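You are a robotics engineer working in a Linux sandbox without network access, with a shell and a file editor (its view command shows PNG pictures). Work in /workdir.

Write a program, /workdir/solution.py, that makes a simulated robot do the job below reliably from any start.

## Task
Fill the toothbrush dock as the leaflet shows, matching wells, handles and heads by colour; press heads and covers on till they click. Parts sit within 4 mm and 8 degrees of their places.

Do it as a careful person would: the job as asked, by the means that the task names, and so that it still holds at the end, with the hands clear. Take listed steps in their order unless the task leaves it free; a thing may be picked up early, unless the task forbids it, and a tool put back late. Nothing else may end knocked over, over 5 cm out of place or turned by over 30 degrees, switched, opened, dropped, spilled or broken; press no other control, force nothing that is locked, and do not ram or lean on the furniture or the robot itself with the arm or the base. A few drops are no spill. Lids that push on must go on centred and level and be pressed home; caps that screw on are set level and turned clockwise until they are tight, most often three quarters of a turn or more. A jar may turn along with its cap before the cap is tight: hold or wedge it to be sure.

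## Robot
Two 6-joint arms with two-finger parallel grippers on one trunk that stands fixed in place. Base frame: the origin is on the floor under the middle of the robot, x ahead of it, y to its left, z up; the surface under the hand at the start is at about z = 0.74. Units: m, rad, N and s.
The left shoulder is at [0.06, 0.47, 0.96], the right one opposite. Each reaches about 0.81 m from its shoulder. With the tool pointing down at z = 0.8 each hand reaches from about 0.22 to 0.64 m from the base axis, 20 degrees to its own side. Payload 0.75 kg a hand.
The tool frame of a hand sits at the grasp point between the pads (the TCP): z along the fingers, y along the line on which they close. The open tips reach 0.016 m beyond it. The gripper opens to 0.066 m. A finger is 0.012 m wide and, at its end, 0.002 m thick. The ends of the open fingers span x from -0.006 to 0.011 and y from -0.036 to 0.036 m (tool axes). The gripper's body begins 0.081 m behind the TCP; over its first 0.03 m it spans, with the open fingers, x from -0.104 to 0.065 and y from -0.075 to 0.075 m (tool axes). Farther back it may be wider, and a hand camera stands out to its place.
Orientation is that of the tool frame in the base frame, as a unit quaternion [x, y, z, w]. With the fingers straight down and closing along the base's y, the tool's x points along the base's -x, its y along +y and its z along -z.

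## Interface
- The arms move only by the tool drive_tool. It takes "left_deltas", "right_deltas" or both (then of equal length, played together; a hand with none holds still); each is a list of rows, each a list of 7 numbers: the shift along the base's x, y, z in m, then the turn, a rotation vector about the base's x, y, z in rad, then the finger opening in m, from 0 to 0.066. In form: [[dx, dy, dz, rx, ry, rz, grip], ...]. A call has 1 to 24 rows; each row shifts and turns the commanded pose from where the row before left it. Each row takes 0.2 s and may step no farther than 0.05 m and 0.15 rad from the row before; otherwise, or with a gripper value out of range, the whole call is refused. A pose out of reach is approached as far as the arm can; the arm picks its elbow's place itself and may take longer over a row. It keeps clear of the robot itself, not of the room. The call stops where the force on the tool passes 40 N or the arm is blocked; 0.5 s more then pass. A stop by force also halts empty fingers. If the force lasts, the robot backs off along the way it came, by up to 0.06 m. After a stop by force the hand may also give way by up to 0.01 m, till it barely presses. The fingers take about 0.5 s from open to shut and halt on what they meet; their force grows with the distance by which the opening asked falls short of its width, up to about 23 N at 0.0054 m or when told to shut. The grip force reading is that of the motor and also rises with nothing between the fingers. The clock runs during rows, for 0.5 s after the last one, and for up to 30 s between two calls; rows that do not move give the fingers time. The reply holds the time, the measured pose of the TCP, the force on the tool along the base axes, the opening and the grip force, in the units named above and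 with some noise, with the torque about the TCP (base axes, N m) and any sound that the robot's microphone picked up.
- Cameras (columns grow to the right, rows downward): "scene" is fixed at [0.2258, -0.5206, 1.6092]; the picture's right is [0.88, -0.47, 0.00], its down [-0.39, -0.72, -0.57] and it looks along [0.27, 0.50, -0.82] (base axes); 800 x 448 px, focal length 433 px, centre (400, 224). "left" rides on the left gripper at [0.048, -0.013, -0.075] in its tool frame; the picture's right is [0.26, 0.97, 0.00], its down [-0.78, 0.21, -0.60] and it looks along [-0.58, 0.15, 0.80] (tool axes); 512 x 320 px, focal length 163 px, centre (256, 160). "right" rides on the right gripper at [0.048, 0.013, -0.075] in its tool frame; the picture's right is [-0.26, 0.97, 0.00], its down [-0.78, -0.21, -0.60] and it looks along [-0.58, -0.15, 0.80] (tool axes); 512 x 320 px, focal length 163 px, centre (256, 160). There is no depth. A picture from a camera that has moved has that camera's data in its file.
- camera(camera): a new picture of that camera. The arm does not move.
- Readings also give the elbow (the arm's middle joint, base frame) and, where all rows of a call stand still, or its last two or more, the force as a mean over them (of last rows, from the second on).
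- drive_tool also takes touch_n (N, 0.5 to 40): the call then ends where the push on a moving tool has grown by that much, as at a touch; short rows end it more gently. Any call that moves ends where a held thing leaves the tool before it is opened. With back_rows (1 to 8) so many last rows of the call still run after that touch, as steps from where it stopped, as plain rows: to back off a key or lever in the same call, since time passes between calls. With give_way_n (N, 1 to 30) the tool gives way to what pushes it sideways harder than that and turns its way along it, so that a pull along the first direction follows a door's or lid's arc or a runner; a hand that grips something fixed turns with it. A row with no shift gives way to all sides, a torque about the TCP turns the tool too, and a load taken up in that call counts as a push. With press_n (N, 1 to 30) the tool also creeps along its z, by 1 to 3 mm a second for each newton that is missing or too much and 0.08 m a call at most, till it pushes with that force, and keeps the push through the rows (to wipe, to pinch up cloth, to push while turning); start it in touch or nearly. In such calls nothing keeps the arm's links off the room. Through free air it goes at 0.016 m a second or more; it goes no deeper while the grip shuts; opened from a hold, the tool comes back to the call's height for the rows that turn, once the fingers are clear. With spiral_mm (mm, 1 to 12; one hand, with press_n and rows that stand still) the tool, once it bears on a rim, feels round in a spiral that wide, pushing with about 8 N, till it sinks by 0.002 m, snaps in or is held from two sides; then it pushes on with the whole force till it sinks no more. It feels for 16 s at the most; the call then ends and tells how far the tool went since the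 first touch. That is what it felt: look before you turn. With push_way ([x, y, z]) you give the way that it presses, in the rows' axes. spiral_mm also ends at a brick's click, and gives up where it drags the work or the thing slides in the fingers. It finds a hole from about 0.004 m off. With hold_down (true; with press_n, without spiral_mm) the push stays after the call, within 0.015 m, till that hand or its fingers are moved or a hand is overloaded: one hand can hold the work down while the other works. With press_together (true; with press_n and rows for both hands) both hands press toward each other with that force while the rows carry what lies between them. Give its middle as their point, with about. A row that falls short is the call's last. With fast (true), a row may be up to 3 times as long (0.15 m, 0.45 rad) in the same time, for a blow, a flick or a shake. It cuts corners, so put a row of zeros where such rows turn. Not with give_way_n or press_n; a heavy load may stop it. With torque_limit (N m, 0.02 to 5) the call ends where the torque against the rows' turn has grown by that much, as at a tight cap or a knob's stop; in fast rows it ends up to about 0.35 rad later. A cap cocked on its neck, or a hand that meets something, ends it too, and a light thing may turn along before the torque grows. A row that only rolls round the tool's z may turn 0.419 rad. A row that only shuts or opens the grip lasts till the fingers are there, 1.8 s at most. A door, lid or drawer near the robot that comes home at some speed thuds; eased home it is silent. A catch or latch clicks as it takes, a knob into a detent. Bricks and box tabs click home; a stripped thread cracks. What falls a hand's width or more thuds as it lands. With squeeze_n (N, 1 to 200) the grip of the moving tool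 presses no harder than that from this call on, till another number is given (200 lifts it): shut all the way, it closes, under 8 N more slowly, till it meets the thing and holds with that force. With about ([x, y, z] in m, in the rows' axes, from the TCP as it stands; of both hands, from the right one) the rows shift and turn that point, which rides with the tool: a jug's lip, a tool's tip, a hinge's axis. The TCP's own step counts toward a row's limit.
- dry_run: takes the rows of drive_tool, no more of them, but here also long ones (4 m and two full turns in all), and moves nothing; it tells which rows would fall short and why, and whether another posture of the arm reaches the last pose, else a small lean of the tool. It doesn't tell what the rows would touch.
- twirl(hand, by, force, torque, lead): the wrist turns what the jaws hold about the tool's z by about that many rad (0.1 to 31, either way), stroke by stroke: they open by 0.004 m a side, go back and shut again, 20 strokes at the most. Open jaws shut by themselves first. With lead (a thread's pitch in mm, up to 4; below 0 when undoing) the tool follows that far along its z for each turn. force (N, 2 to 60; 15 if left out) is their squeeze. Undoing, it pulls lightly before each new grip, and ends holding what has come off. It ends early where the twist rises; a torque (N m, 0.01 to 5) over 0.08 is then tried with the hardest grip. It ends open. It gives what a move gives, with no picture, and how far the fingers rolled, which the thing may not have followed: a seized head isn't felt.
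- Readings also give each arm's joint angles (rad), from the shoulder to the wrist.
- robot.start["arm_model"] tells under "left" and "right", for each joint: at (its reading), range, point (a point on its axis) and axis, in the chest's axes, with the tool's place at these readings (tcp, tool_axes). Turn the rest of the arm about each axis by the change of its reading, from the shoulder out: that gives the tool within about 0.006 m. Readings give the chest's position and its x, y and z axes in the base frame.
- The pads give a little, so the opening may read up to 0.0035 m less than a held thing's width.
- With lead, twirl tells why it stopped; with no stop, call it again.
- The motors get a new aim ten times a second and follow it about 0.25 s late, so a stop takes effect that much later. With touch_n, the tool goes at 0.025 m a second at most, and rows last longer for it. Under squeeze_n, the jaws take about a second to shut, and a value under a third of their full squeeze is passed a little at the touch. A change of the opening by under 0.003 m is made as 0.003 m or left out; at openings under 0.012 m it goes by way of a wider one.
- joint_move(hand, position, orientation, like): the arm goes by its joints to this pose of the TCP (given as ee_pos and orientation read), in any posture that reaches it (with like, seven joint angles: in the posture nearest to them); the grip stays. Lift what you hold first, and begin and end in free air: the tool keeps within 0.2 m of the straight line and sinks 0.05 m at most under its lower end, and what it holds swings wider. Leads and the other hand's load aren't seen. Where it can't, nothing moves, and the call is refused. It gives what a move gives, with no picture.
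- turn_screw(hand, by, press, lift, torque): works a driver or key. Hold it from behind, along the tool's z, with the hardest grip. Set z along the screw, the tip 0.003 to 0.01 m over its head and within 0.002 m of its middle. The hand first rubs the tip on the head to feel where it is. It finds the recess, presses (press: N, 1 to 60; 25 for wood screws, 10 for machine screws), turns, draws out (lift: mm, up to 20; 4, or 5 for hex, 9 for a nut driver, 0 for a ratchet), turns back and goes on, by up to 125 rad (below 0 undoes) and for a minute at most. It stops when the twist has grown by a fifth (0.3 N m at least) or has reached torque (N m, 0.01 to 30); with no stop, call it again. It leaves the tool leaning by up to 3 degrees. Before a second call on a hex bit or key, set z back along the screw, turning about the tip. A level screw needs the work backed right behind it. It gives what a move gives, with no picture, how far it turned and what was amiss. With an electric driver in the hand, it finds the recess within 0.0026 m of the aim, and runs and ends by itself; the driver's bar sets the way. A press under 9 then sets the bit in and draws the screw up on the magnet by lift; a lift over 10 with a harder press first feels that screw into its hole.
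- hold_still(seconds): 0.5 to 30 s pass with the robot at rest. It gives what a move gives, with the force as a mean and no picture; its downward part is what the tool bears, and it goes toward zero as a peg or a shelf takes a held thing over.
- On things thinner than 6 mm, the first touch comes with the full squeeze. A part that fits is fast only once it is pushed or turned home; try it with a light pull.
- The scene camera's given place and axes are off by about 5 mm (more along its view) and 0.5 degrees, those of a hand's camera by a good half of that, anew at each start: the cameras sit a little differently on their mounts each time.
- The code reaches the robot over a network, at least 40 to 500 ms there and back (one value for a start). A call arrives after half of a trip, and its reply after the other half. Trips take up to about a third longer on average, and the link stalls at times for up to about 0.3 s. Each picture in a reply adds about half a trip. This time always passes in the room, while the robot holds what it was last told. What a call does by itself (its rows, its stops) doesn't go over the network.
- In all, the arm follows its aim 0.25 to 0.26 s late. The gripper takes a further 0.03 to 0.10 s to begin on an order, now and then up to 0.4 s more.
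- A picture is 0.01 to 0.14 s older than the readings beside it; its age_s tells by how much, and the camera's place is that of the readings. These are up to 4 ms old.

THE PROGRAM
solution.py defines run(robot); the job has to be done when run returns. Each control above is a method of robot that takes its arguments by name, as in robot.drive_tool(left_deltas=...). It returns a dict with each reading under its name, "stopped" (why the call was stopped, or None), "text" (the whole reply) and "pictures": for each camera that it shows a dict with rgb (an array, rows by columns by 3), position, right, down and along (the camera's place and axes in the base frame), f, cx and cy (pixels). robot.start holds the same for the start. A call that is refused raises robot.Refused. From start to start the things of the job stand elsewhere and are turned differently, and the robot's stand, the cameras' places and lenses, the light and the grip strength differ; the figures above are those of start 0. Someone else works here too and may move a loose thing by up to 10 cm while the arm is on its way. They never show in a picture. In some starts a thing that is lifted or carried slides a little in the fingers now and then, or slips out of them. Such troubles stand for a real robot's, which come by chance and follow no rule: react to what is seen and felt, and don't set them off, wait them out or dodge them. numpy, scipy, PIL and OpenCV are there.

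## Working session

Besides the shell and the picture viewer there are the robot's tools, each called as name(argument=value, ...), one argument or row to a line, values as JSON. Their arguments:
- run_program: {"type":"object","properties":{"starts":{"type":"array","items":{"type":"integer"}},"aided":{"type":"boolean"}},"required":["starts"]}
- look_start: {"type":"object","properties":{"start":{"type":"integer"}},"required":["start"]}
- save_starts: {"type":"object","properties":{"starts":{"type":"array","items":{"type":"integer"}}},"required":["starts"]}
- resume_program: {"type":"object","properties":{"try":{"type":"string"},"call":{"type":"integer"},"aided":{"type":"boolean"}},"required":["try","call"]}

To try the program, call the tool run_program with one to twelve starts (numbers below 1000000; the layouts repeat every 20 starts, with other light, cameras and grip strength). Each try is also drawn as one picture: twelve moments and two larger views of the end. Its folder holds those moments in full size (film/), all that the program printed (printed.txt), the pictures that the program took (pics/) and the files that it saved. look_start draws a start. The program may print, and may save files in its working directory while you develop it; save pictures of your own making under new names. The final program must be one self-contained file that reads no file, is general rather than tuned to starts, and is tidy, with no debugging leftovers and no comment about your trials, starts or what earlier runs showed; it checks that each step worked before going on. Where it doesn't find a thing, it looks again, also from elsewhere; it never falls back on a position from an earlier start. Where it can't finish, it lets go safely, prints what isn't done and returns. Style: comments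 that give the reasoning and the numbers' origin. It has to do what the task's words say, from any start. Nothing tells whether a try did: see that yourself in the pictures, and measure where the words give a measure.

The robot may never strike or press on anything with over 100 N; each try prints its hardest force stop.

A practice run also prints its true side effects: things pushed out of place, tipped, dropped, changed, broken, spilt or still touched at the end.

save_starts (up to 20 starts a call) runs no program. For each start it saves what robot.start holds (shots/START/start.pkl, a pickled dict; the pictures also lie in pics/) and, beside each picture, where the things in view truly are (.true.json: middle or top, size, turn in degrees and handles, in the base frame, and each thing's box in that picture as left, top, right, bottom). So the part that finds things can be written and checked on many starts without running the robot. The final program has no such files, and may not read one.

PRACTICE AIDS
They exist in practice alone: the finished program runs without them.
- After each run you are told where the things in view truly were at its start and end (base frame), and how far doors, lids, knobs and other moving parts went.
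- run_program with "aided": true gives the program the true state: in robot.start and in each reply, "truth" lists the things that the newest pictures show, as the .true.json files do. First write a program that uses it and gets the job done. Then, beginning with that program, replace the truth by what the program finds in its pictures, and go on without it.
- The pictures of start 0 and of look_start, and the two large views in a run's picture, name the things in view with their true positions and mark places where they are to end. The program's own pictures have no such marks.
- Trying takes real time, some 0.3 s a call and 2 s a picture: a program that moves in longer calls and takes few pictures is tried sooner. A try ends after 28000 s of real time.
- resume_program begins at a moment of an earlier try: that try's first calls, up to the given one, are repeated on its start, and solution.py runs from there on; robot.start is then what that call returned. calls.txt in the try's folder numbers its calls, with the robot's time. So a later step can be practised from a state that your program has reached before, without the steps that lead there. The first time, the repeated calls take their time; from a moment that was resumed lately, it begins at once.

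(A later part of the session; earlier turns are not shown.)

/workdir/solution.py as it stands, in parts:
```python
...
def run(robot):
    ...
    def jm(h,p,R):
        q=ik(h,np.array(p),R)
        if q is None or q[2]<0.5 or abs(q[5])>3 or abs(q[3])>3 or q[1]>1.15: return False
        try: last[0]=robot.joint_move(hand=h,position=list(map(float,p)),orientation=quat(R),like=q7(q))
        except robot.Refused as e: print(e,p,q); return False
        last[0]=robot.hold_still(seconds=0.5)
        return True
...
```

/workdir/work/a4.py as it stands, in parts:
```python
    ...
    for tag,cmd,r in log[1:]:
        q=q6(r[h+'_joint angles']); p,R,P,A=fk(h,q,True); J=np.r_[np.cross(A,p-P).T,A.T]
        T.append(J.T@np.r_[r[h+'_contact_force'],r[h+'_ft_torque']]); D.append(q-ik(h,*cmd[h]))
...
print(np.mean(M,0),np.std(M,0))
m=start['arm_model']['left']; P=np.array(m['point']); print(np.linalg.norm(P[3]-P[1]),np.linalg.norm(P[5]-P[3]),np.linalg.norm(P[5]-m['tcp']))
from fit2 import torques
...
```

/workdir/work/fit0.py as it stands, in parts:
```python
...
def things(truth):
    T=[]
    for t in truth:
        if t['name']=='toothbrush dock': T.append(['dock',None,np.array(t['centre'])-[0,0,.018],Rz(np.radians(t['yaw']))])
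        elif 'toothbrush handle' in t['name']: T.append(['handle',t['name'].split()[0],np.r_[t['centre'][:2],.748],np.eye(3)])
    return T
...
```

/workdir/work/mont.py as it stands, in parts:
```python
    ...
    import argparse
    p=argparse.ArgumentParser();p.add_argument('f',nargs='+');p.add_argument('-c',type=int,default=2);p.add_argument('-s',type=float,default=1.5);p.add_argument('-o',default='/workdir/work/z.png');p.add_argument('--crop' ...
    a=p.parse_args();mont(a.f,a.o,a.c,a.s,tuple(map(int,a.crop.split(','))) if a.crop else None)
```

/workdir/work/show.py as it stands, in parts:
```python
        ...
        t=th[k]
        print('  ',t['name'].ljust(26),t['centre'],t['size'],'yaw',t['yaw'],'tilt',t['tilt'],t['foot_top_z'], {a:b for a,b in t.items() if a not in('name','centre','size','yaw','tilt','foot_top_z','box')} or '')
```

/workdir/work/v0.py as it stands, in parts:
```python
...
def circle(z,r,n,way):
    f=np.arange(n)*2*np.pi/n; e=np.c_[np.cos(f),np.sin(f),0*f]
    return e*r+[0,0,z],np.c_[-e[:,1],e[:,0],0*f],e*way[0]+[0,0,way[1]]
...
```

```bash
mkdir -p /workdir/src; cd /workdir
cat > src/a_geometry.py <<'E'
"""Fill the toothbrush dock: handles, then heads, then covers, then the pump.

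The arms' readings are off by millimetres and degrees, so nothing is placed by them alone. One Kalman filter holds the
errors of both arms and all cameras together with the pose of every thing, and each picture refines it by the outlines
that it shows. Each part is looked at again before it is taken, before it is set in, and after it is let go.
Lengths are in m and angles in rad, unless a table says mm or degrees.
"""
import itertools

import cv2
import numpy as np
from scipy import ndimage
from scipy.spatial.transform import Rotation

MM = 0.001
DEG = np.pi / 180
TABLE = 0.74
EYE = np.eye(3)
UP = EYE[2]


class Trouble(Exception):
    """A step did not work out; whoever catches this looks again and plans anew."""


# ---------------------------------------------------------------- geometry

def turn(vector):
    return Rotation.from_rotvec(vector).as_matrix()


def turn_vector(matrix):
    return Rotation.from_matrix(matrix).as_rotvec()


def about(axis, angle):
    """Rotation about coordinate axis 0, 1 or 2; an array of angles gives an array of matrices."""
    cos, sin = np.cos(angle), np.sin(angle)
    i, j = (axis + 1) % 3, (axis + 2) % 3
    matrix = np.zeros(np.shape(angle) + (3, 3))
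    matrix[..., axis, axis] = 1
    matrix[..., i, i] = matrix[..., j, j] = cos
    matrix[..., j, i], matrix[..., i, j] = sin, -sin
    return matrix


def unit(vector):
    return vector / (np.linalg.norm(vector, axis=-1, keepdims=True) + 1e-12)


def swing(start, end):
    """The shortest rotation that takes one direction to another."""
    normal = np.cross(start, end)
    return turn(unit(normal) * np.arctan2(np.linalg.norm(normal), start @ end))


def angle_between(one, other):
    return np.arccos(np.clip(one @ other, -1, 1))


def twists(point, axes):
    """6 x 6: the motions (speed at the base origin, spin) of shifts along three axes and of turns about them."""
    return np.block([[axes, np.cross(point, axes.T).T], [np.zeros((3, 3)), axes]])


# ---------------------------------------------------------------- kinematics

# The arm as robot.start["arm_model"] describes it: waist, shoulder, elbow and a spherical wrist. The right arm mirrors
# the left. The elbow reads STRAIGHT when it is stretched. The model's third joint never moves and is left out.
SIDE = {"left": -1, "right": 1}
OTHER = {"left": "right", "right": "left"}
SHOULDER = {hand: np.array([0.06, -0.47 * side, 0.96]) for hand, side in SIDE.items()}
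UPPER_ARM, FOREARM, HAND, STRAIGHT = 0.3058, 0.3, 0.2, 0.196
JOINT_LOW = np.array([-3.054, -1.815, 0.035, -3.054, -1.833, -3.054])
JOINT_HIGH = np.array([3.054, 1.222, 3.107, 3.054, 2.199, 3.054])
FLANGE = about(1, np.pi / 2)
OPEN = 0.066


def chain(hand, q):
    """Tool position and axes, and a point on and the direction of each joint's axis; q may hold many postures."""
    side, q = SIDE[hand], np.moveaxis(q, -1, 0)
    waist = about(2, side * q[0])
    elbow = SHOULDER[hand] + UPPER_ARM * (waist @ about(1, q[1] + STRAIGHT - np.pi / 2))[..., 0]
    fore = waist @ about(1, q[1] + q[2] - np.pi / 2)
    wrist = elbow + FOREARM * fore[..., 0]
    palm = fore @ about(0, side * q[3]) @ about(1, q[4])
    axes = palm @ about(0, side * q[5]) @ FLANGE
    shoulder = np.broadcast_to(SHOULDER[hand], elbow.shape)
    points = np.stack([shoulder, shoulder, elbow, wrist, wrist, wrist], -2)
    ways = np.stack([side * waist[..., 2], waist[..., 1], waist[..., 1], side * fore[..., 0], palm[..., 1],
                     side * palm[..., 0]], -2)
    return wrist + HAND * axes[..., 2], axes, points, ways


def jacobian(hand, q):
    """6 x 6: how the tool shifts and turns with each joint."""
    position, _, points, ways = chain(hand, q)
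    return np.vstack([np.cross(ways, position - points).T, ways.T])


def solve_joints(hand, position, axes, like=None):
    """Elbow-up joint angles for one pose or many; NaN where out of reach. Of the wrist's two postures it takes the
    one nearer to `like`, or else the one with less roll."""
    side = SIDE[hand]
    reach = position - HAND * axes[..., 2] - SHOULDER[hand]
    cos = ((reach ** 2).sum(-1) - UPPER_ARM ** 2 - FOREARM ** 2) / (2 * UPPER_ARM * FOREARM)
    bend = np.arccos(np.where(np.abs(cos) < 1, cos, np.nan))
    rise = (np.arctan2(reach[..., 2], np.hypot(reach[..., 0], reach[..., 1]))
            + np.arctan2(FOREARM * np.sin(bend), UPPER_ARM + FOREARM * np.cos(bend)))
    heading = np.arctan2(reach[..., 1], reach[..., 0])
    rest = np.swapaxes(about(2, heading) @ about(1, bend - rise), -1, -2) @ axes @ FLANGE.T
    q = np.stack([side * heading, np.pi / 2 - STRAIGHT - rise, bend + STRAIGHT,
                  side * np.arctan2(rest[..., 1, 0], -rest[..., 2, 0]), np.arccos(np.clip(rest[..., 0, 0], -1, 1)),
                  side * np.arctan2(rest[..., 0, 1], rest[..., 0, 2])], -1)
    flipped = q * [1, 1, 1, 1, -1, 1] - np.sign(q) * [0, 0, 0, np.pi, 0, np.pi]
    like = np.zeros(6) if like is None else like
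    cost = [np.abs(option - like)[..., 3::2].sum(-1, keepdims=True) for option in (q, flipped)]
    return np.where(cost[0] <= cost[1], q, flipped)


def refine_joints(hand, q, position, axes, doubt):
    """The joint readings are coarse (0.8 mm at the tool), so they are fitted to a finer reading of the tool's pose.
    `doubt` is that of the joints, the position and the axes."""
    guess = q
    for _ in range(2):
        at, turned = chain(hand, q)[:2]
        scale = np.repeat(doubt[1:], 3)
        rows = np.vstack([jacobian(hand, q) / scale[:, None], np.eye(6) / doubt[0]])
        miss = np.r_[np.r_[position - at, turn_vector(axes @ turned.T)] / scale, (guess - q) / doubt[0]]
        q = q + np.linalg.lstsq(rows, miss, rcond=None)[0]
    return q


def tool_axes(heading, tilt):
    """Fingers tilted from straight down toward a heading, closing level, with the camera on the lower side."""
    return about(2, heading) @ about(1, np.pi - tilt)


def camera_mount(hand):
    """Place and axes (right, down, along) of a hand's camera in its tool frame: the task's figures, to more digits."""
    side = SIDE[hand]
    along = unit(np.array([-0.5771, -0.1529 * side, 0.8022]))
    right = unit(np.cross(UP, along)) * -1
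    return np.array([0.0484, 0.013 * side, -0.0748]), np.stack([right, np.cross(along, right), along], 1)
E
cat > src/b_things.py <<'E'
# ---------------------------------------------------------------- the things

COLOURS = ("blue", "pink", "green", "yellow")

# Profiles of the round parts as measured in close pictures: height (mm), radius (mm), and the look of the stretch that
# begins there. "own" is the part's colour; None has no look that could be told from a background.
PROFILES = {
    "handle": [(0, 0, "own"), (0, 13.5, "own"), (112, 13.5, "own"), (112, 10.5, "white"), (121, 10.5, "white"),
               (121, 2, None), (139, 2, None), (139, 0, None)],
    "head": [(0, 0, "own"), (0, 7.5, "own"), (25, 7.5, "own"), (42, 3.5, None), (44, 3.5, None), (44, 7, None),
             (68, 7, None), (68, 0, None)],
    "cover": [(0, 0, "white"), (0, 13, "white"), (9, 13, "clear"), (84, 13, "clear"), (84, 0, None)],
    "pump": [(0, 0, "white"), (0, 17, "white"), (15, 17, "red"), (40, 17, "white"), (100, 17, "white"),
             (102, 11, "red"), (126, 11, "red"), (126, 0, None)],
}
# Length, width, height and look of the dock and of the two boards that the parts come on.
BOXES = {"dock": (0.3, 0.08, 0.036, None), "board": (0.2, 0.13, 0.008, "wood")}
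# The wells' middles along the dock, the ring painted round the coloured ones (outer, inner radius), and their depth.
WELLS = np.array([-115, -60, -5, 50, 115]) * MM
RING = (23.65 * MM, 16.35 * MM)
WELL_DEPTH = 0.03
# Corners of a finger in the tool frame, y counted from its pad; fitted to the hand cameras' pictures. Each edge is
# (corner, corner, the share of it that is straight, a corner on its inner side).
FINGER_CORNERS = np.array([[9.63, 0.11, 15.71], [-1.47, 0.04, 15.65], [-26.56, 6.96, -54.04], [8.78, 2.65, 13.5],
                           [15.25, 19.1, -20.61]]) * MM
FINGER_EDGES = ((0, 1, np.linspace(0.3, 0.7, 3), 4), (1, 2, np.linspace(0.06, 0.75, 12), 4),
                (3, 4, np.linspace(0.06, 0.6, 10), 2))


class Lathe:
    """A round surface about the z axis through `centre`."""
    CIRCLE = np.c_[np.cos(np.arange(28) * np.pi / 14), np.sin(np.arange(28) * np.pi / 14), np.zeros(28)]

    def __init__(self, profile, colour=None, centre=(0, 0, 0)):
        self.z, self.r = np.array([node[:2] for node in profile]).T * MM
        self.looks = [colour if node[2] == "own" else node[2] for node in profile]
        self.normals = unit(np.c_[np.diff(self.z), -np.diff(self.r)])
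        self.centre = np.array(centre)
        self.cones = [(self.z[i], self.r[i], self.z[i + 1], self.r[i + 1]) for i in range(len(profile) - 1)
                      if self.z[i + 1] > self.z[i]]

    def outline(self, eye):
        """Yields (points, tangents, outward ways, look inside) of each edge that faces the eye."""
        eye = eye - self.centre
        for edge in itertools.chain(self.flanks(eye), self.rims(eye)):
            if edge[3] and len(edge[0]):
                yield (edge[0] + self.centre,) + edge[1:]

    def flanks(self, eye):
        for i in np.nonzero(np.diff(self.z) > 4 * MM)[0]:
            length = self.z[i + 1] - self.z[i]
            slope = (self.r[i + 1] - self.r[i]) / length
            grazing = (self.r[i] + slope * (eye[2] - self.z[i])) / np.hypot(*eye[:2])
            if abs(grazing) < 0.9:
                count = int(np.clip(length / (2.5 * MM), 3, 20))
                rise = np.tile((np.arange(count) + 0.7) / (count + 0.4), 2)[:, None] * length
                angle = np.repeat(np.arctan2(eye[1], eye[0]) + np.array([1, -1]) * np.arccos(grazing), count)
                out = np.c_[np.cos(angle), np.sin(angle), 0 * angle]
                yield out * (self.r[i] + slope * rise) + UP * (self.z[i] + rise), out * slope + UP, out, self.looks[i]

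    def rims(self, eye):
        out = self.CIRCLE
        for i in range(1, len(self.z) - 1):
            points, tangents = out * self.r[i] + UP * self.z[i], np.cross(UP, out)
            (r0, z0), (r1, z1) = self.normals[i - 1:i + 1]
            normals = [out * r0 + UP * z0, out * r1 + UP * z1]
            facing = [(unit(eye - points) * normal).sum(1) for normal in normals]
            looks = self.looks[i - 1:i + 1]
            if r0 * z1 - z0 * r1 > 0.05:
                for side in (0, 1):
                    keep = (facing[side] > 0.1) & (facing[1 - side] < 0)
                    yield points[keep], tangents[keep], (normals[0] + normals[1])[keep], looks[side]
            if looks[0] != looks[1]:
                # Where two looks meet, the edge is sought by the one that is not white.
                side = int(looks[0] in ("white", None))
                way = (out * -z1 + UP * r1) * -1 if side else out * -z0 + UP * r0
                keep = (facing[side] > 0.15) & (facing[1 - side] > 0)
                if looks[1 - side] or self.normals[i - side, 1] or self.normals[i - 1 + side, 1]:
                    yield points[keep], tangents[keep], way[keep], looks[side]

    def hides(self, eye, points, slack):
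        """Which points lie behind this solid, thinned by `slack`, as seen from the eye."""
        eye, rays = eye - self.centre, points - eye
        rise = np.where(np.abs(rays[:, 2]) < 1e-9, 1e-9, rays[:, 2])
        flat, across = (rays[:, :2] ** 2).sum(1), rays[:, :2] @ eye[:2]
        hidden = np.zeros(len(points), bool)
        for z0, r0, z1, r1 in self.cones:
            ends = (z0 + slack - eye[2]) / rise, (z1 - slack - eye[2]) / rise
            first, last = np.maximum(np.minimum(*ends), 0), np.minimum(np.maximum(*ends), 0.997)
            slope = (r1 - r0) / (z1 - z0)
            radius = r0 - slack + slope * (eye[2] - z0)
            a, b = flat - (slope * rise) ** 2, across - radius * slope * rise
            shares = np.stack([first, last, np.clip(-b / np.maximum(a, 1e-12), first, last)])
            hidden |= (last > first) & ((a * shares ** 2 + 2 * b * shares).min(0) + eye[:2] @ eye[:2] < radius ** 2)
        return hidden


class Box:
    """A box that stands on the origin."""

    def __init__(self, length, width, height, look):
        self.half, self.look = np.array([length, width, height]) / 2, look
        self.centre = UP * height / 2

    def outline(self, eye):
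        eye = eye - self.centre
        for along, (one, other) in itertools.product((0, 1), itertools.product((-1, 1), repeat=2)):
            across = 1 - along
            if self.look and (one * eye[across] > self.half[across]) != (other * eye[2] > self.half[2]):
                out = one * EYE[across] + other * UP
                points = self.centre + self.half * (out + np.outer(np.linspace(-0.9, 0.9, 14), EYE[along]))
                yield points, np.tile(EYE[along], (14, 1)), np.tile(out, (14, 1)), self.look

    def hides(self, eye, points, slack):
        rays = points - eye
        rays = np.where(np.abs(rays) < 1e-9, 1e-9, rays)
        ends = [(self.centre + sign * (self.half - slack) - eye) / rays for sign in (-1, 1)]
        return np.maximum(np.minimum(*ends).max(1), 0) < np.minimum(np.maximum(*ends).min(1), 0.997)


def finger_outline(width):
    for mirror in (1, -1):
        corners = (FINGER_CORNERS + [0, width / 2, 0]) * [1, mirror, 1]
        for start, end, shares, inner in FINGER_EDGES:
            points = corners[start] + np.outer(shares, corners[end] - corners[start])
            yield points, np.tile(corners[end] - corners[start], (len(shares), 1)), points - corners[inner], "dark"


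class Thing:
    """Its origin is the middle of its foot (a cover's open end) and its z axis points to its top. The pose is in the
    base frame, or in the tool frame while a hand holds it. The dock's `colour` lists those of its wells."""

    def __init__(self, kind, colour, position, axes):
        self.kind, self.colour, self.position, self.axes = kind, colour, np.array(position, float), axes
        self.hand = None
        self.columns = None
        if kind in BOXES:
            self.solid = Box(*BOXES[kind])
        else:
            self.solid = Lathe(PROFILES[kind], colour)
            self.length, self.radius = self.solid.z.max(), self.solid.r.max()
        self.surfaces = [self.solid]
        if kind == "dock":
            outer, inner = np.array(RING) / MM
            ring = [(0, outer + 3, None), (0, outer, "own"), (0, inner, None), (-5, inner, None)]
            self.surfaces += [Lathe(ring, name, (x, 0, BOXES[kind][2])) for x, name in zip(WELLS, colour)]

    def __str__(self):
        return f"{self.colour} {self.kind}" if self.colour in COLOURS else self.kind
E
cat > src/c_vision.py <<'E'
# ---------------------------------------------------------------- pictures

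def step(value, softness):
    return 1 / (1 + np.exp(-np.clip(value / softness, -30, 30)))


def tones(rgb):
    """Redness, blueness and brightness as logarithms, so that shade changes only the last."""
    red, green, blue = np.moveaxis(np.log(np.maximum(rgb, 0) + 0.04), -1, 0)
    return red - green, blue - green, (red + green + blue) / 3


# How much a pixel has each look, from its tones relative to the table's grey. The bounds lie midway between the
# measured tones of a look and those of its nearest neighbour (yellow and wood, pink and red, clear and table).
LOOKS = {
    "blue": lambda r, b, light: step(b - r - 0.45, 0.06) * step(b - 0.2, 0.05),
    "pink": lambda r, b, light: step(r - 0.3, 0.05) * step(b - 0.02, 0.04),
    "green": lambda r, b, light: step(-r - 0.22, 0.05) * step(-b - 0.12, 0.05),
    "yellow": lambda r, b, light: step(-b - 0.5 - 3 * np.maximum(r - 0.22, 0), 0.06) * step(r + 0.1, 0.05),
    "red": lambda r, b, light: step(r - 0.6, 0.08) * step(0.12 - b, 0.04) * step(b + 0.35, 0.05),
    "wood": lambda r, b, light: step(r - 0.15, 0.04) * step(-b - 0.2, 0.04),
    "white": lambda r, b, light: step(light + 0.7, 0.1) * step(0.3 - np.hypot(r - 0.08, b + 0.05), 0.04),
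    "clear": lambda r, b, light: step(b - r - 0.09, 0.02) * step(0.5 - b + r, 0.05) * step(light + 0.8, 0.1),
    "dark": lambda r, b, light: step(-0.6 - light, 0.1) * step(0.3 - np.hypot(r, b), 0.05),
    "black": lambda r, b, light: step(-1.35 - light, 0.1) * step(0.3 - np.hypot(r, b), 0.05),
}


class View:
    """One picture, with the arms' joints and openings at its time. `position` and `axes` are the camera's pose: at
    first as given, then as the model has it."""

    def __init__(self, camera, picture, joints, widths, grey=None):
        self.camera, self.joints, self.widths = camera, dict(joints), dict(widths)
        self.rgb, self.focal = picture["rgb"], picture["f"]
        self.centre = np.array([picture["cx"], picture["cy"]]) - 0.5
        self.position = np.array(picture["position"])
        self.axes = turn(turn_vector(np.stack([picture["right"], picture["down"], picture["along"]], 1)))
        self.given = self.position, self.axes
        if camera in SIDE:
            offset, mount = camera_mount(camera)
            tool = self.axes @ mount.T
            self.joints[camera] = refine_joints(camera, joints[camera], self.position - tool @ offset, tool,
                                                (0.01, 0.05 * MM, 1e-4))
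        self.grey = self.table_colour(grey)
        self.image = (self.rgb / self.grey).astype(np.float32)

    def table_colour(self, otherwise):
        """The colour of the lit table top, which takes out the camera's cast and the light's."""
        grid = np.mgrid[0.28:0.68:40j, -0.55:0.55:90j].reshape(2, -1).T
        pixels, seen = self.project(np.c_[grid, np.full(len(grid), TABLE)])
        colours = self.rgb[tuple(pixels[seen].astype(int).T[::-1])].astype(float)
        colours = colours[(colours.min(1) > 0.72 * colours.max(1)) & (colours.min(1) > 55)]
        if len(colours) < 40:
            return np.full(3, 170.0) if otherwise is None else otherwise
        return np.median(colours[colours.sum(1) >= np.percentile(colours.sum(1), 40)], 0)

    def project(self, points, border=0):
        """Pixels of points in the base frame, and whether they lie in the picture."""
        local = (points - self.position) @ self.axes
        pixels = self.centre + self.focal * local[..., :2] / np.maximum(local[..., 2:], MM)
        size = np.array(self.rgb.shape[1::-1]) - 1
        return pixels, (local[..., 2] > 0.02) & ((pixels >= border) & (pixels <= size - border)).all(-1)

    def gradient(self, points, normals):
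        """How far each point's pixel moves along its normal when the point moves along x, y and z."""
        local = (points - self.position) @ self.axes
        sloped = np.c_[normals, -(normals * local[:, :2]).sum(1) / local[:, 2]]
        return sloped @ self.axes.T * self.focal / local[:, 2:]

    def find_edges(self, pixels, normals, looks, reach):
        """Searches `reach` pixels to both sides of each point for a step from its look to something else. Gives the
        offset along the normal, whether a step was found, and whether the robot's black is in the way."""
        offsets = np.arange(-2 * np.ceil(reach.max()) - 7, 2 * np.ceil(reach.max()) + 8) / 2
        line = pixels[:, None] + offsets[:, None] * normals[:, None]
        beside = normals[:, None, ::-1] * [-0.8, 0.8]
        colours = sum(cv2.remap(self.image, (line + k * beside).astype(np.float32), None, cv2.INTER_CUBIC,
                                borderMode=cv2.BORDER_REPLICATE) for k in (-1, 0, 1)) / 3
        shades = np.array(tones(colours))
        match = np.zeros(colours.shape[:2])
        for look in set(looks):
            match[looks == look] = LOOKS[look](*shades[:, looks == look])
        black = LOOKS["black"](*shades) * (looks != "dark")[:, None]

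        def shifted(values, samples):
            return values[:, 5 + samples:len(offsets) - 5 + samples]

        slope = np.linalg.norm(shifted(colours, 1) - shifted(colours, -1)
                               + (shifted(colours, 2) - shifted(colours, -2)) / 2, axis=2)
        inside = np.maximum(shifted(match, -3), shifted(match, -4))
        evidence = inside * (1 - np.minimum(shifted(match, 3), shifted(match, 4))) * (1 - shifted(black, 4))
        offsets = offsets[6:-6]
        before, here, after = slope[:, :-2], slope[:, 1:-1], slope[:, 2:]
        near = np.exp(-0.5 * (offsets / reach[:, None]) ** 2) * (np.abs(offsets) <= reach[:, None])
        score = ((here >= before) & (here > after)) * evidence[:, 1:-1] * np.sqrt(here) * near
        best = np.arange(len(pixels)), score.argmax(1)
        curve = np.minimum(before[best] - 2 * here[best] + after[best], -1e-9)
        found = (score[best] > 0) & (evidence[:, 1:-1][best] > 0.35)
        middle = black.shape[1] // 2
        blocked = black[:, middle - 4:middle + 5].max(1) > 0.5
        return offsets[best[1]] + found * 0.25 * (before[best] - after[best]) / curve, found, blocked


# ---------------------------------------------------------------- the model

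# Spread of each arm's errors: six joint zeros (the task's 2 to 6 degrees at the tool lie mostly in the wrist), the
# shift and tilt of its foot, and the shift and turn of its camera. Then the scene camera's shift and turn.
ARM_DOUBT = np.r_[0.02, 0.025, 0.025, 0.05, 0.04, 0.05, [4 * MM] * 3, 0.006, 0.006, [3 * MM] * 3, [0.004] * 3]
SCENE_DOUBT = np.r_[[7 * MM] * 3, [0.01] * 3]
CAMERA_COLUMNS = {"left": np.arange(17), "right": np.arange(17, 34), "scene": np.arange(34, 40)}
# An edge is found to 0.1 to 0.2 px, but neighbours err alike, so each counts for less. A whole edge may also seem
# swollen by blur, and a whole picture may be off by what the arm crept since it was taken.
EDGE_DOUBT, SWELL_DOUBT = 0.4, 0.25
PICTURE_DOUBT = np.r_[[0.12 * MM] * 3, [0.0005] * 3]


class Edges:
    """The edge points of one view: `local` in the frame of their `owner`, the index of a thing (-1: the fingers), and
    the line in the picture (`normals`, `distance`) that each was found on."""

    def __init__(self, **columns):
        self.__dict__.update(columns)

    def only(self, keep):
        return Edges(**{name: values[keep] for name, values in self.__dict__.items()})


class Model:
    """Extended Kalman filter over the errors of arms and cameras and the poses of the things (six columns each)."""

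    def __init__(self):
        self.errors = np.zeros(40)
        self.cov = np.diag(np.r_[ARM_DOUBT, ARM_DOUBT, SCENE_DOUBT] ** 2)
        self.things = []

    def add(self, thing, doubt):
        thing.columns = len(self.cov) + np.arange(6)
        self.cov = np.pad(self.cov, (0, 6))
        self.things.append(thing)
        self.loosen(thing, doubt)
        return thing

    def remove(self, thing):
        self.cov = np.delete(np.delete(self.cov, thing.columns, 0), thing.columns, 1)
        self.things.remove(thing)
        for index, other in enumerate(self.things):
            other.columns = len(self.errors) + 6 * index + np.arange(6)

    def loosen(self, thing, doubt):
        """Adds doubt about a thing's shifts and turns, in the frame that its pose is kept in."""
        self.cov[thing.columns, thing.columns] += np.square(doubt)

    def forget(self, thing, which):
        """Makes some of a thing's six coordinates certain at their present values."""
        self.cov[thing.columns[which]] = self.cov[:, thing.columns[which]] = 0

    def true_chain(self, hand, q):
        """As chain(), but where the arm truly is at these readings."""
        errors = self.errors[CAMERA_COLUMNS[hand]]
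        position, axes, points, ways = chain(hand, q + errors[:6])
        tilt = turn([*errors[9:11], 0])
        foot = SHOULDER[hand] + errors[6:9] - tilt @ SHOULDER[hand]
        return foot + position @ tilt.T, tilt @ axes, foot + points @ tilt.T, ways @ tilt.T

    def joints_for(self, hand, position, axes, like=None):
        """The readings at which the tool truly has this pose."""
        errors = self.errors[CAMERA_COLUMNS[hand]]
        tilt = turn([*errors[9:11], 0])
        upright = SHOULDER[hand] + (position - SHOULDER[hand] - errors[6:9]) @ tilt
        return solve_joints(hand, upright, tilt.T @ axes, like) - errors[:6]

    def tool(self, hand, q):
        """Position, axes and twists (how it moves with each column) of a tool; pose() and aim() give the same."""
        position, axes, points, ways = self.true_chain(hand, q)
        motion = np.zeros((6, len(self.cov)))
        motion[:, CAMERA_COLUMNS[hand][:11]] = np.hstack([np.hstack([np.cross(points, ways), ways]).T,
                                                          twists(SHOULDER[hand], EYE)[:, :5]])
        return position, axes, motion

    def frame(self, hand, joints):
        return self.tool(hand, joints[hand]) if hand else (np.zeros(3), EYE, np.zeros((6, len(self.cov))))

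    def pose(self, thing, joints):
        origin, axes, motion = self.frame(thing.hand, joints)
        position = origin + axes @ thing.position
        motion[:, thing.columns] = twists(position, axes)
        return position, axes @ thing.axes, motion

    def aim(self, view):
        """Sets the view's camera pose from the present errors."""
        columns = CAMERA_COLUMNS[view.camera][-6:]
        hand = view.camera if view.camera in SIDE else None
        origin, axes, motion = self.frame(hand, view.joints)
        offset, mount = camera_mount(hand) if hand else view.given
        view.position = origin + axes @ (offset + self.errors[columns[:3]])
        view.axes = axes @ turn(self.errors[columns[3:]]) @ mount
        motion[:, columns] = twists(view.position, axes)
        return view.position, view.axes, motion

    def hand_over(self, thing, hand, joints):
        """From now on the thing rides with this hand, or with none."""
        position, axes, motion = self.pose(thing, joints)
        origin, frame, carried = self.frame(hand, joints)
        change = np.eye(len(self.cov))
        change[thing.columns] = np.linalg.solve(twists(position, frame), motion - carried)
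        self.cov = change @ self.cov @ change.T
        thing.hand, thing.position, thing.axes = hand, (position - origin) @ frame, frame.T @ axes

    def snapshot(self):
        return self.errors, [(thing.position, thing.axes) for thing in self.things]

    def restore(self, snapshot, change):
        self.errors = snapshot[0] + change[:len(self.errors)]
        for thing, (position, axes) in zip(self.things, snapshot[1]):
            thing.position = position + change[thing.columns[:3]]
            thing.axes = turn(change[thing.columns[3:]]) @ axes

    def poses(self, view):
        """The poses of all things at a view's time, and last that of the tool that the camera rides on."""
        own = view.camera if view.camera in SIDE else None
        return [self.pose(thing, view.joints) for thing in self.things] + [self.frame(own, view.joints)]

    def linearise(self, view, edges):
        """Each edge point's pixel, how it moves along its normal with each column, and how with the camera alone."""
        poses, camera = self.poses(view), self.aim(view)[2]
        points = np.zeros_like(edges.local)
        rows, jitter = np.zeros((len(points), len(self.cov))), np.zeros((len(points), 6))
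        for owner in np.unique(edges.owner):
            mine, (position, axes, motion) = edges.owner == owner, poses[owner]
            points[mine] = position + edges.local[mine] @ axes.T
            gradient = view.gradient(points[mine], edges.normals[mine])
            lever = np.c_[gradient, np.cross(points[mine], gradient)]
            rows[mine] = lever @ (motion - camera)
            if owner >= 0 and self.things[owner].hand != view.camera:
                jitter[mine] = lever @ twists(view.position, EYE)
        return view.project(points)[0], rows, jitter

    def hidden(self, view, points, poses, slack=0.4 * MM):
        """Which points some thing hides from the view."""
        hidden = np.zeros(len(points), bool)
        for thing, (position, axes, _) in zip(self.things, poses):
            hidden |= thing.solid.hides((view.position - position) @ axes, (points - position) @ axes, slack)
        return hidden

    def expect(self, view, only):
        """The edge points that the view should show, of all things or of those in `only`."""
        self.aim(view)
        poses, pieces = self.poses(view), []
        for owner, (thing, (position, axes, _)) in enumerate(zip(self.things, poses)):
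            if only is None or thing in only:
                eye = (view.position - position) @ axes
                pieces += [(owner, edge) for surface in thing.surfaces for edge in surface.outline(eye)]
        if view.widths.get(view.camera, 0) > OPEN - MM:
            pieces += [(-1, edge) for edge in finger_outline(view.widths[view.camera])]
        if not pieces:
            return None
        counts = [len(edge[0]) for _, edge in pieces]
        owner = np.repeat([index for index, _ in pieces], counts)
        local, tangents, outward = (np.concatenate([edge[k] for _, edge in pieces]) for k in range(3))
        axes = np.array([pose[1] for pose in poses])[owner]
        points = np.array([pose[0] for pose in poses])[owner] + np.einsum("nij,nj->ni", axes, local)
        pixels, seen = view.project(points, border=4)
        along, out = (view.project(points + 0.1 * MM * np.einsum("nij,nj->ni", axes, unit(way)))[0] - pixels
                      for way in (tangents, outward))
        normals = unit(along[:, ::-1] * [-1, 1])
        across = (normals * out).sum(1)
        # An edge is of no use where its samples crowd, or where 5 mm of the thing fill less than 1.5 pixels.
        seen &= (np.abs(across) > 0.03) & (np.linalg.norm(along, axis=1) > 0.02)
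        seen[seen] &= ~self.hidden(view, points[seen], poses) | (owner[seen] < 0)
        edges = Edges(owner=owner, local=local, normals=normals * np.sign(across)[:, None],
                      group=np.repeat(np.arange(len(pieces)), counts),
                      looks=np.repeat([edge[3] for _, edge in pieces], counts))
        return edges.only(seen) if seen.any() else None

    def measure(self, view, cov, limit, only):
        """Seeks each expected edge as far as its doubt goes, within `limit` pixels."""
        edges = self.expect(view, only)
        if edges is not None:
            pixels, rows, _ = self.linearise(view, edges)
            edges.reach = np.clip(2.5 * np.sqrt(np.abs((rows @ cov * rows).sum(1))), 2, limit)
            edges.offset, edges.found, edges.blocked = view.find_edges(pixels, edges.normals, edges.looks, edges.reach)
            edges.distance = (pixels * edges.normals).sum(1) + edges.offset
        return edges

    def weigh(self, view, edges, change):
        """What one view's edges add to the normal equations, with its swell and jitter eliminated."""
        pixels, rows, jitter = self.linearise(view, edges)
        miss = edges.distance - (pixels * edges.normals).sum(1)
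        scale = np.maximum(edges.reach / 4, EDGE_DOUBT)
        weights = 1 / (scale ** 2 + miss ** 2)
        nuisance = np.c_[jitter * PICTURE_DOUBT, SWELL_DOUBT * (edges.group[:, None] == np.unique(edges.group))]
        both = np.c_[rows, miss + rows @ change]
        mixed = nuisance.T @ (both * weights[:, None])
        inner = nuisance.T @ (nuisance * weights[:, None]) + np.eye(nuisance.shape[1])
        return both.T @ (both * weights[:, None]) - mixed.T @ np.linalg.solve(inner, mixed)

    def support(self, measured):
        """For each thing, how many of its edge points fit, and how many should have."""
        counts = np.zeros((len(self.things) + 1, 2))
        for _, edges in measured:
            fits = edges.found & (np.abs(edges.offset) < 1)
            due = (fits | ~edges.blocked) & (edges.looks != "white")
            np.add.at(counts, edges.owner, np.c_[fits & due, due])
        return dict(zip(self.things, counts))

    def update(self, views, limits=(12, 6, 3, 2), only=None, keep=True):
        """Fits everything to the views, searching less far in each round. A thing whose outline is not found is left
        as it was and does not sway the rest. Returns the support of each thing."""
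        start, change = self.snapshot(), np.zeros(len(self.cov))
        doubted, support, gain = [], {}, np.eye(len(self.cov))
        for limit in (*limits, limits[-1]):
            measured = [(view, self.measure(view, self.cov, limit, only)) for view in views]
            measured = [(view, edges) for view, edges in measured if edges is not None]
            support = self.support(measured)
            if limit == limits[-1]:
                doubted = [i for i, (fits, due) in enumerate(support.values()) if fits < 0.3 * due or fits < 4]
            for _ in range(2):
                total = np.zeros((len(change) + 1,) * 2)
                for view, edges in measured:
                    usable = edges.found & ~np.isin(edges.owner, doubted)
                    if usable.any():
                        total += self.weigh(view, edges.only(usable), change)
                gain = np.linalg.inv(np.eye(len(change)) + self.cov @ total[:-1, :-1])
                change = gain @ self.cov @ total[:-1, -1]
                self.restore(start, change)
        if keep:
            self.cov = gain @ self.cov
            self.cov = (self.cov + self.cov.T) / 2
        for view in views:
            self.aim(view)
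        return support
E
cat > build.py <<'E'
import glob,sys
src='\n\n'.join(open(f).read() for f in sorted(glob.glob('/workdir/src/[a-y]_*.py')))
open('/workdir/work/sol.py','w').write(src)
if len(sys.argv)>1:
    if sys.argv[1]!='final': src+='\n\n'+open('/workdir/work/dev.py').read()+''.join('\n\n'+open('/workdir/work/'+f+'.py').read() for f in sys.argv[1:] if f!='dev')
    open('/workdir/solution.py','w').write(src)
E
cat > work/dv.py <<'E'
"""offline helpers"""
from sol import *
import pickle,sys,time
np.set_printoptions(precision=2,suppress=True,linewidth=200)
def q6(r,h): return np.delete(np.array(r[h+'_joint angles']),2)
def mkview(c,r,p): return View(c,p,{h:q6(r,h) for h in SIDE},{h:r[h+'_width'] for h in SIDE})
def draw(m,v,sc=2,limit=2):
    im=cv2.resize(np.ascontiguousarray(v.rgb[:,:,::-1]),None,fx=sc,fy=sc,interpolation=cv2.INTER_CUBIC)
    e=m.measure(v,m.cov*0,limit,None)
    if e is None: return im
    px=m.linearise(v,e)[0]
    for p,f,o,b,l in zip(px,e.found,e.offset,e.blocked,e.looks):
        c=(0,255,0) if f and abs(o)<.5 else (0,255,255) if f and abs(o)<1 else (255,0,255) if f else (128,128,128) if b or l=='white' else (0,0,255)
        cv2.circle(im,tuple(((p+.5)*sc-.5).round().astype(int).tolist()),1,c,-1)
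    return im
def grid(ims,cols=2,f='z.png'):
    h=max(i.shape[0] for i in ims);w=max(i.shape[1] for i in ims)
    ims=[np.pad(i,((0,h-i.shape[0]),(0,w-i.shape[1]),(0,0))) for i in ims]; ims+=[ims[0]*0]*(-len(ims)%cols)
    cv2.imwrite('/workdir/work/'+f,np.vstack([np.hstack(ims[i:i+cols]) for i in range(0,len(ims),cols)]))
def from_truth(t):
    n=t['name']; c=np.array(t['centre'],float); Z=about(2,t['yaw']*DEG)
    if n=='toothbrush dock': return Thing('dock',COLOURS,[*c[:2],TABLE],Z)
    if 'board' in n: return Thing('board',None,[*c[:2],TABLE],Z)
    kind=n.split()[-1]
    if kind not in PROFILES: return None
    th=Thing(kind,n.split()[0] if kind in('handle','head') else None,c,Z@about(1,t['tilt']*DEG))
    th.position=c-th.axes[:,2]*th.length/2
    if t['tilt']==0: th.position[2]=t['foot_top_z'][0]
    return th
def side(v,p,R,L,sc=6,w=22):
    """picture on the plane through the axis that faces the camera"""
    a=R[:,2]; e=unit(np.cross(a,v.position-p)); zz,xx=np.mgrid[L/MM+8:-8:-1/sc,-w:w:1/sc]
    px=v.project(p+zz[...,None]*MM*a+xx[...,None]*MM*e)[0].astype(np.float32)
    im=cv2.remap(np.ascontiguousarray(v.rgb[:,:,::-1]),px,None,cv2.INTER_CUBIC)
    for z in range(0,int(L/MM)+8,5):
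        y=int((L/MM+8-z)*sc); cv2.line(im,(0,y),(12 if z%10 else 22,y),(0,0,0),1)
        if z%10==0: cv2.putText(im,str(z),(2,y-2),0,.35,(0,0,200),1)
    return im
E
python3 build.py; cd work; cat > t1.py <<'E'
from dv import *
log,truth,start=pickle.load(open(sys.argv[1],'rb'))
V=[mkview(*l) for l in log]
m=Model()
for t in truth:
    th=from_truth(t); print(t['name'],t['centre'],t['yaw'],t['tilt'])
    if th and th.kind in('dock','handle','board') : m.add(th,[.5*MM,.5*MM,0,0,0,.01])
t0=time.time()
s=m.update(V[:55:2],limits=(24,16,10,6,3,2)); print(time.time()-t0)
print(m.errors[:17]*1e3,m.errors[17:34]*1e3,m.errors[34:]*1e3,sep='\n')
for th in m.things: print(th,s[th],th.position*1e3)
grid([draw(m,V[k],1.5) for k in (3,9,31,41)])
E
python3 t1.py ../runs/005_start1/log.pkl
```

```text
toothbrush dock [0.514, 0.008, 0.758] 37.0 0
blue toothbrush handle [0.551, 0.297, 0.817] -86.0 0
pink toothbrush handle [0.546, 0.368, 0.817] -86.0 0
green toothbrush handle [0.556, 0.225, 0.817] -86.0 0
yellow toothbrush handle [0.488, 0.256, 0.817] -86.0 0
toothpaste pump [0.489, 0.349, 0.811] -50.0 0
blue brush head [0.487, -0.241, 0.782] -87.0 0
brush cover [0.411, -0.33, 0.753] -154.0 90
pink brush head [0.492, -0.341, 0.782] -87.0 0
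brush cover [0.557, -0.421, 0.753] 71.0 90
green brush head [0.485, -0.191, 0.782] -87.0 0
brush cover [0.446, -0.452, 0.753] -121.0 90
yellow brush head [0.49, -0.291, 0.782] -87.0 0
brush cover [0.341, -0.228, 0.753] -156.0 90
handle board [0.518, 0.294, 0.744] -86.0 0
brush head board [0.52, -0.265, 0.749] -87.0 0Traceback (most recent call last):
  File "/workdir/work/t1.py", line 6, in <module>
    th=from_truth(t); print(t['name'],t['centre'],t['yaw'],t['tilt'])
  File "/workdir/work/dv.py", line 21, in from_truth
    n=t['name']; c=np.array(t['centre'],float); Z=about(2,t['yaw']*DEG)
                                                          ~^^^^^^^
KeyError: 'yaw'
```

```bash
cd /workdir/work; sed -i "s/Z=about(2,t\['yaw'\]\*DEG)/Z=about(2,t.get('yaw',0)*DEG)/" dv.py; sed -i "s/; print(t\['name'\].*//" t1.py; python3 t1.py ../runs/005_start1/log.pkl
```

```text
2.038358688354492
[-21.31   0.3   -2.39  64.48 -14.95 -11.65  -4.13   2.71   0.81  -3.44   2.05  -1.75   0.22   1.58   0.33   1.99  -1.47]
[-24.98   2.21   8.62  84.44  10.52 -36.4    3.01  -5.9    1.03   2.79  -8.25  -2.31   0.3    3.63  -3.5   -3.91   1.18]
[-3.42  3.86  5.27 -1.64  1.41 -1.74]
dock [2812. 3214.] [514.     7.53 740.  ]
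blue handle [450. 982.] [551.22 296.75 748.  ]
pink handle [319. 508.] [546.29 368.84 748.  ]
green handle [ 953. 1256.] [556.06 224.76 748.  ]
yellow handle [691. 938.] [487.56 256.41 748.  ]
board [436. 502.] [517.89 294.81 740.  ]
board [607. 717.] [ 520.02 -266.08  740.  ]
```

View /workdir/work/z.png

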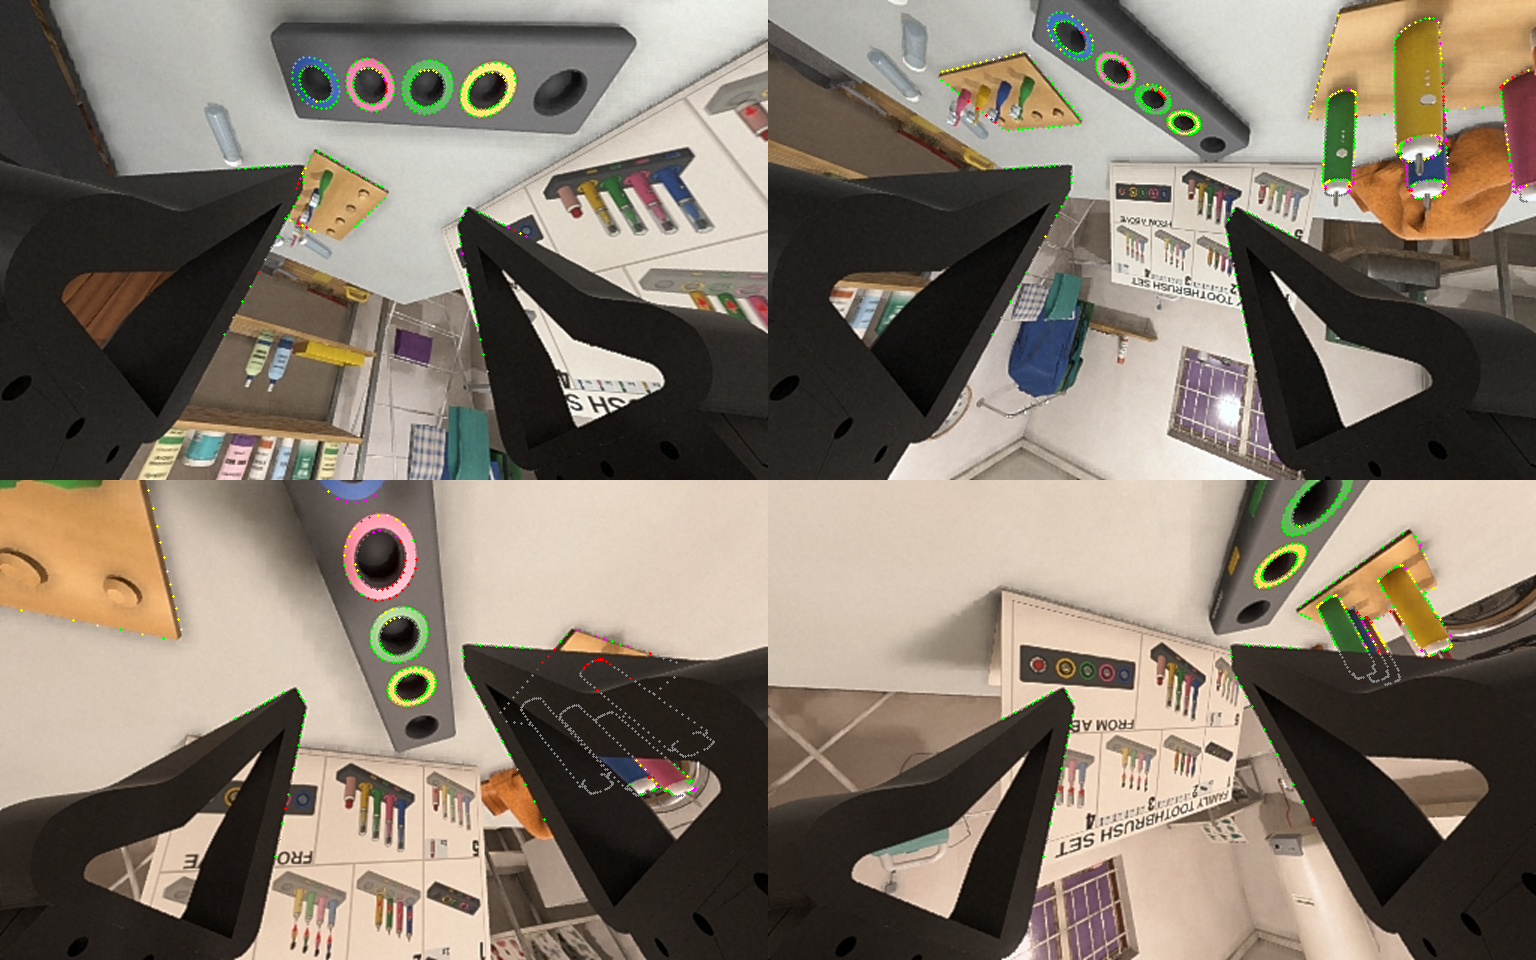

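```bash
cd /workdir/work; cat > t2.py <<'E'
from dv import *
out={}
for f in ('../runs/005_start1/log.pkl','../runs/005_start14/log.pkl'):
    log,truth,start=pickle.load(open(f,'rb'))
    V=[mkview(*l) for l in log]; m=Model()
    for t in truth:
        th=from_truth(t)
        if th and th.kind in('dock','handle','board') : m.add(th,[.5*MM,.5*MM,0,0,0,.01])
    m.update(V[:55:2],limits=(24,16,10,6,3,2))
    for t in truth:
        th=from_truth(t)
        if th and th.kind in('head','pump','cover'): m.add(th,[.5*MM,.5*MM,0,0,0,.01])
    s=m.update(V[1:55:2],limits=(4,3,2))
    for v in V: m.aim(v)
    pickle.dump((m,V),open('mv%s.pkl'%f.split('start')[1][:-8],'wb'))
    for th in m.things:
        print(th,s[th],end=';')
        if th.kind in PROFILES:
            c=th.position+th.axes[:,2]*th.length/2
            for v in V[1:55]:
                pts=th.position+np.outer(np.linspace(0,th.length,6),th.axes[:,2]); px,ok=v.project(pts,5)
                if ok.all() and v.image[px[:,1].astype(int),px[:,0].astype(int)].max(1).min()>.25:
                    out.setdefault(th.kind,[]).append((np.linalg.norm(px[0]-px[-1])*np.linalg.norm(np.cross(unit(c-v.position),th.axes[:,2])),v,th))
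for k,L in out.items():
    L.sort(key=lambda x:-x[0]); grid([side(v,th.position,th.axes,th.length,6 if k!='head' else 9,22 if k!='head' else 14) for _,v,th in L[:6]],6,'s_%s.png'%k)
grid([cv2.imread('s_%s.png'%k) for k in('handle','head')],1); grid([cv2.imread('s_%s.png'%k) for k in('cover','pump')],1,'z2.png')
E
python3 t2.py
```

```text
dock [3010. 3386.];blue handle [251. 611.];pink handle [232. 370.];green handle [648. 914.];yellow handle [568. 765.];board [368. 433.];board [546. 618.];pump [157. 455.];blue head [281. 540.];cover [  5. 341.];pink head [341. 454.];cover [ 41. 398.];green head [519. 756.];cover [ 45. 306.];yellow head [352. 522.];cover [  3. 280.];dock [2896. 3398.];blue handle [243. 603.];pink handle [396. 544.];green handle [584. 856.];yellow handle [446. 679.];board [382. 437.];board [473. 528.];pump [321. 600.];blue head [268. 465.];cover [226. 882.];pink head [259. 348.];cover [169. 664.];green head [539. 786.];cover [ 19. 540.];yellow head [280. 394.];cover [ 19. 672.];
```

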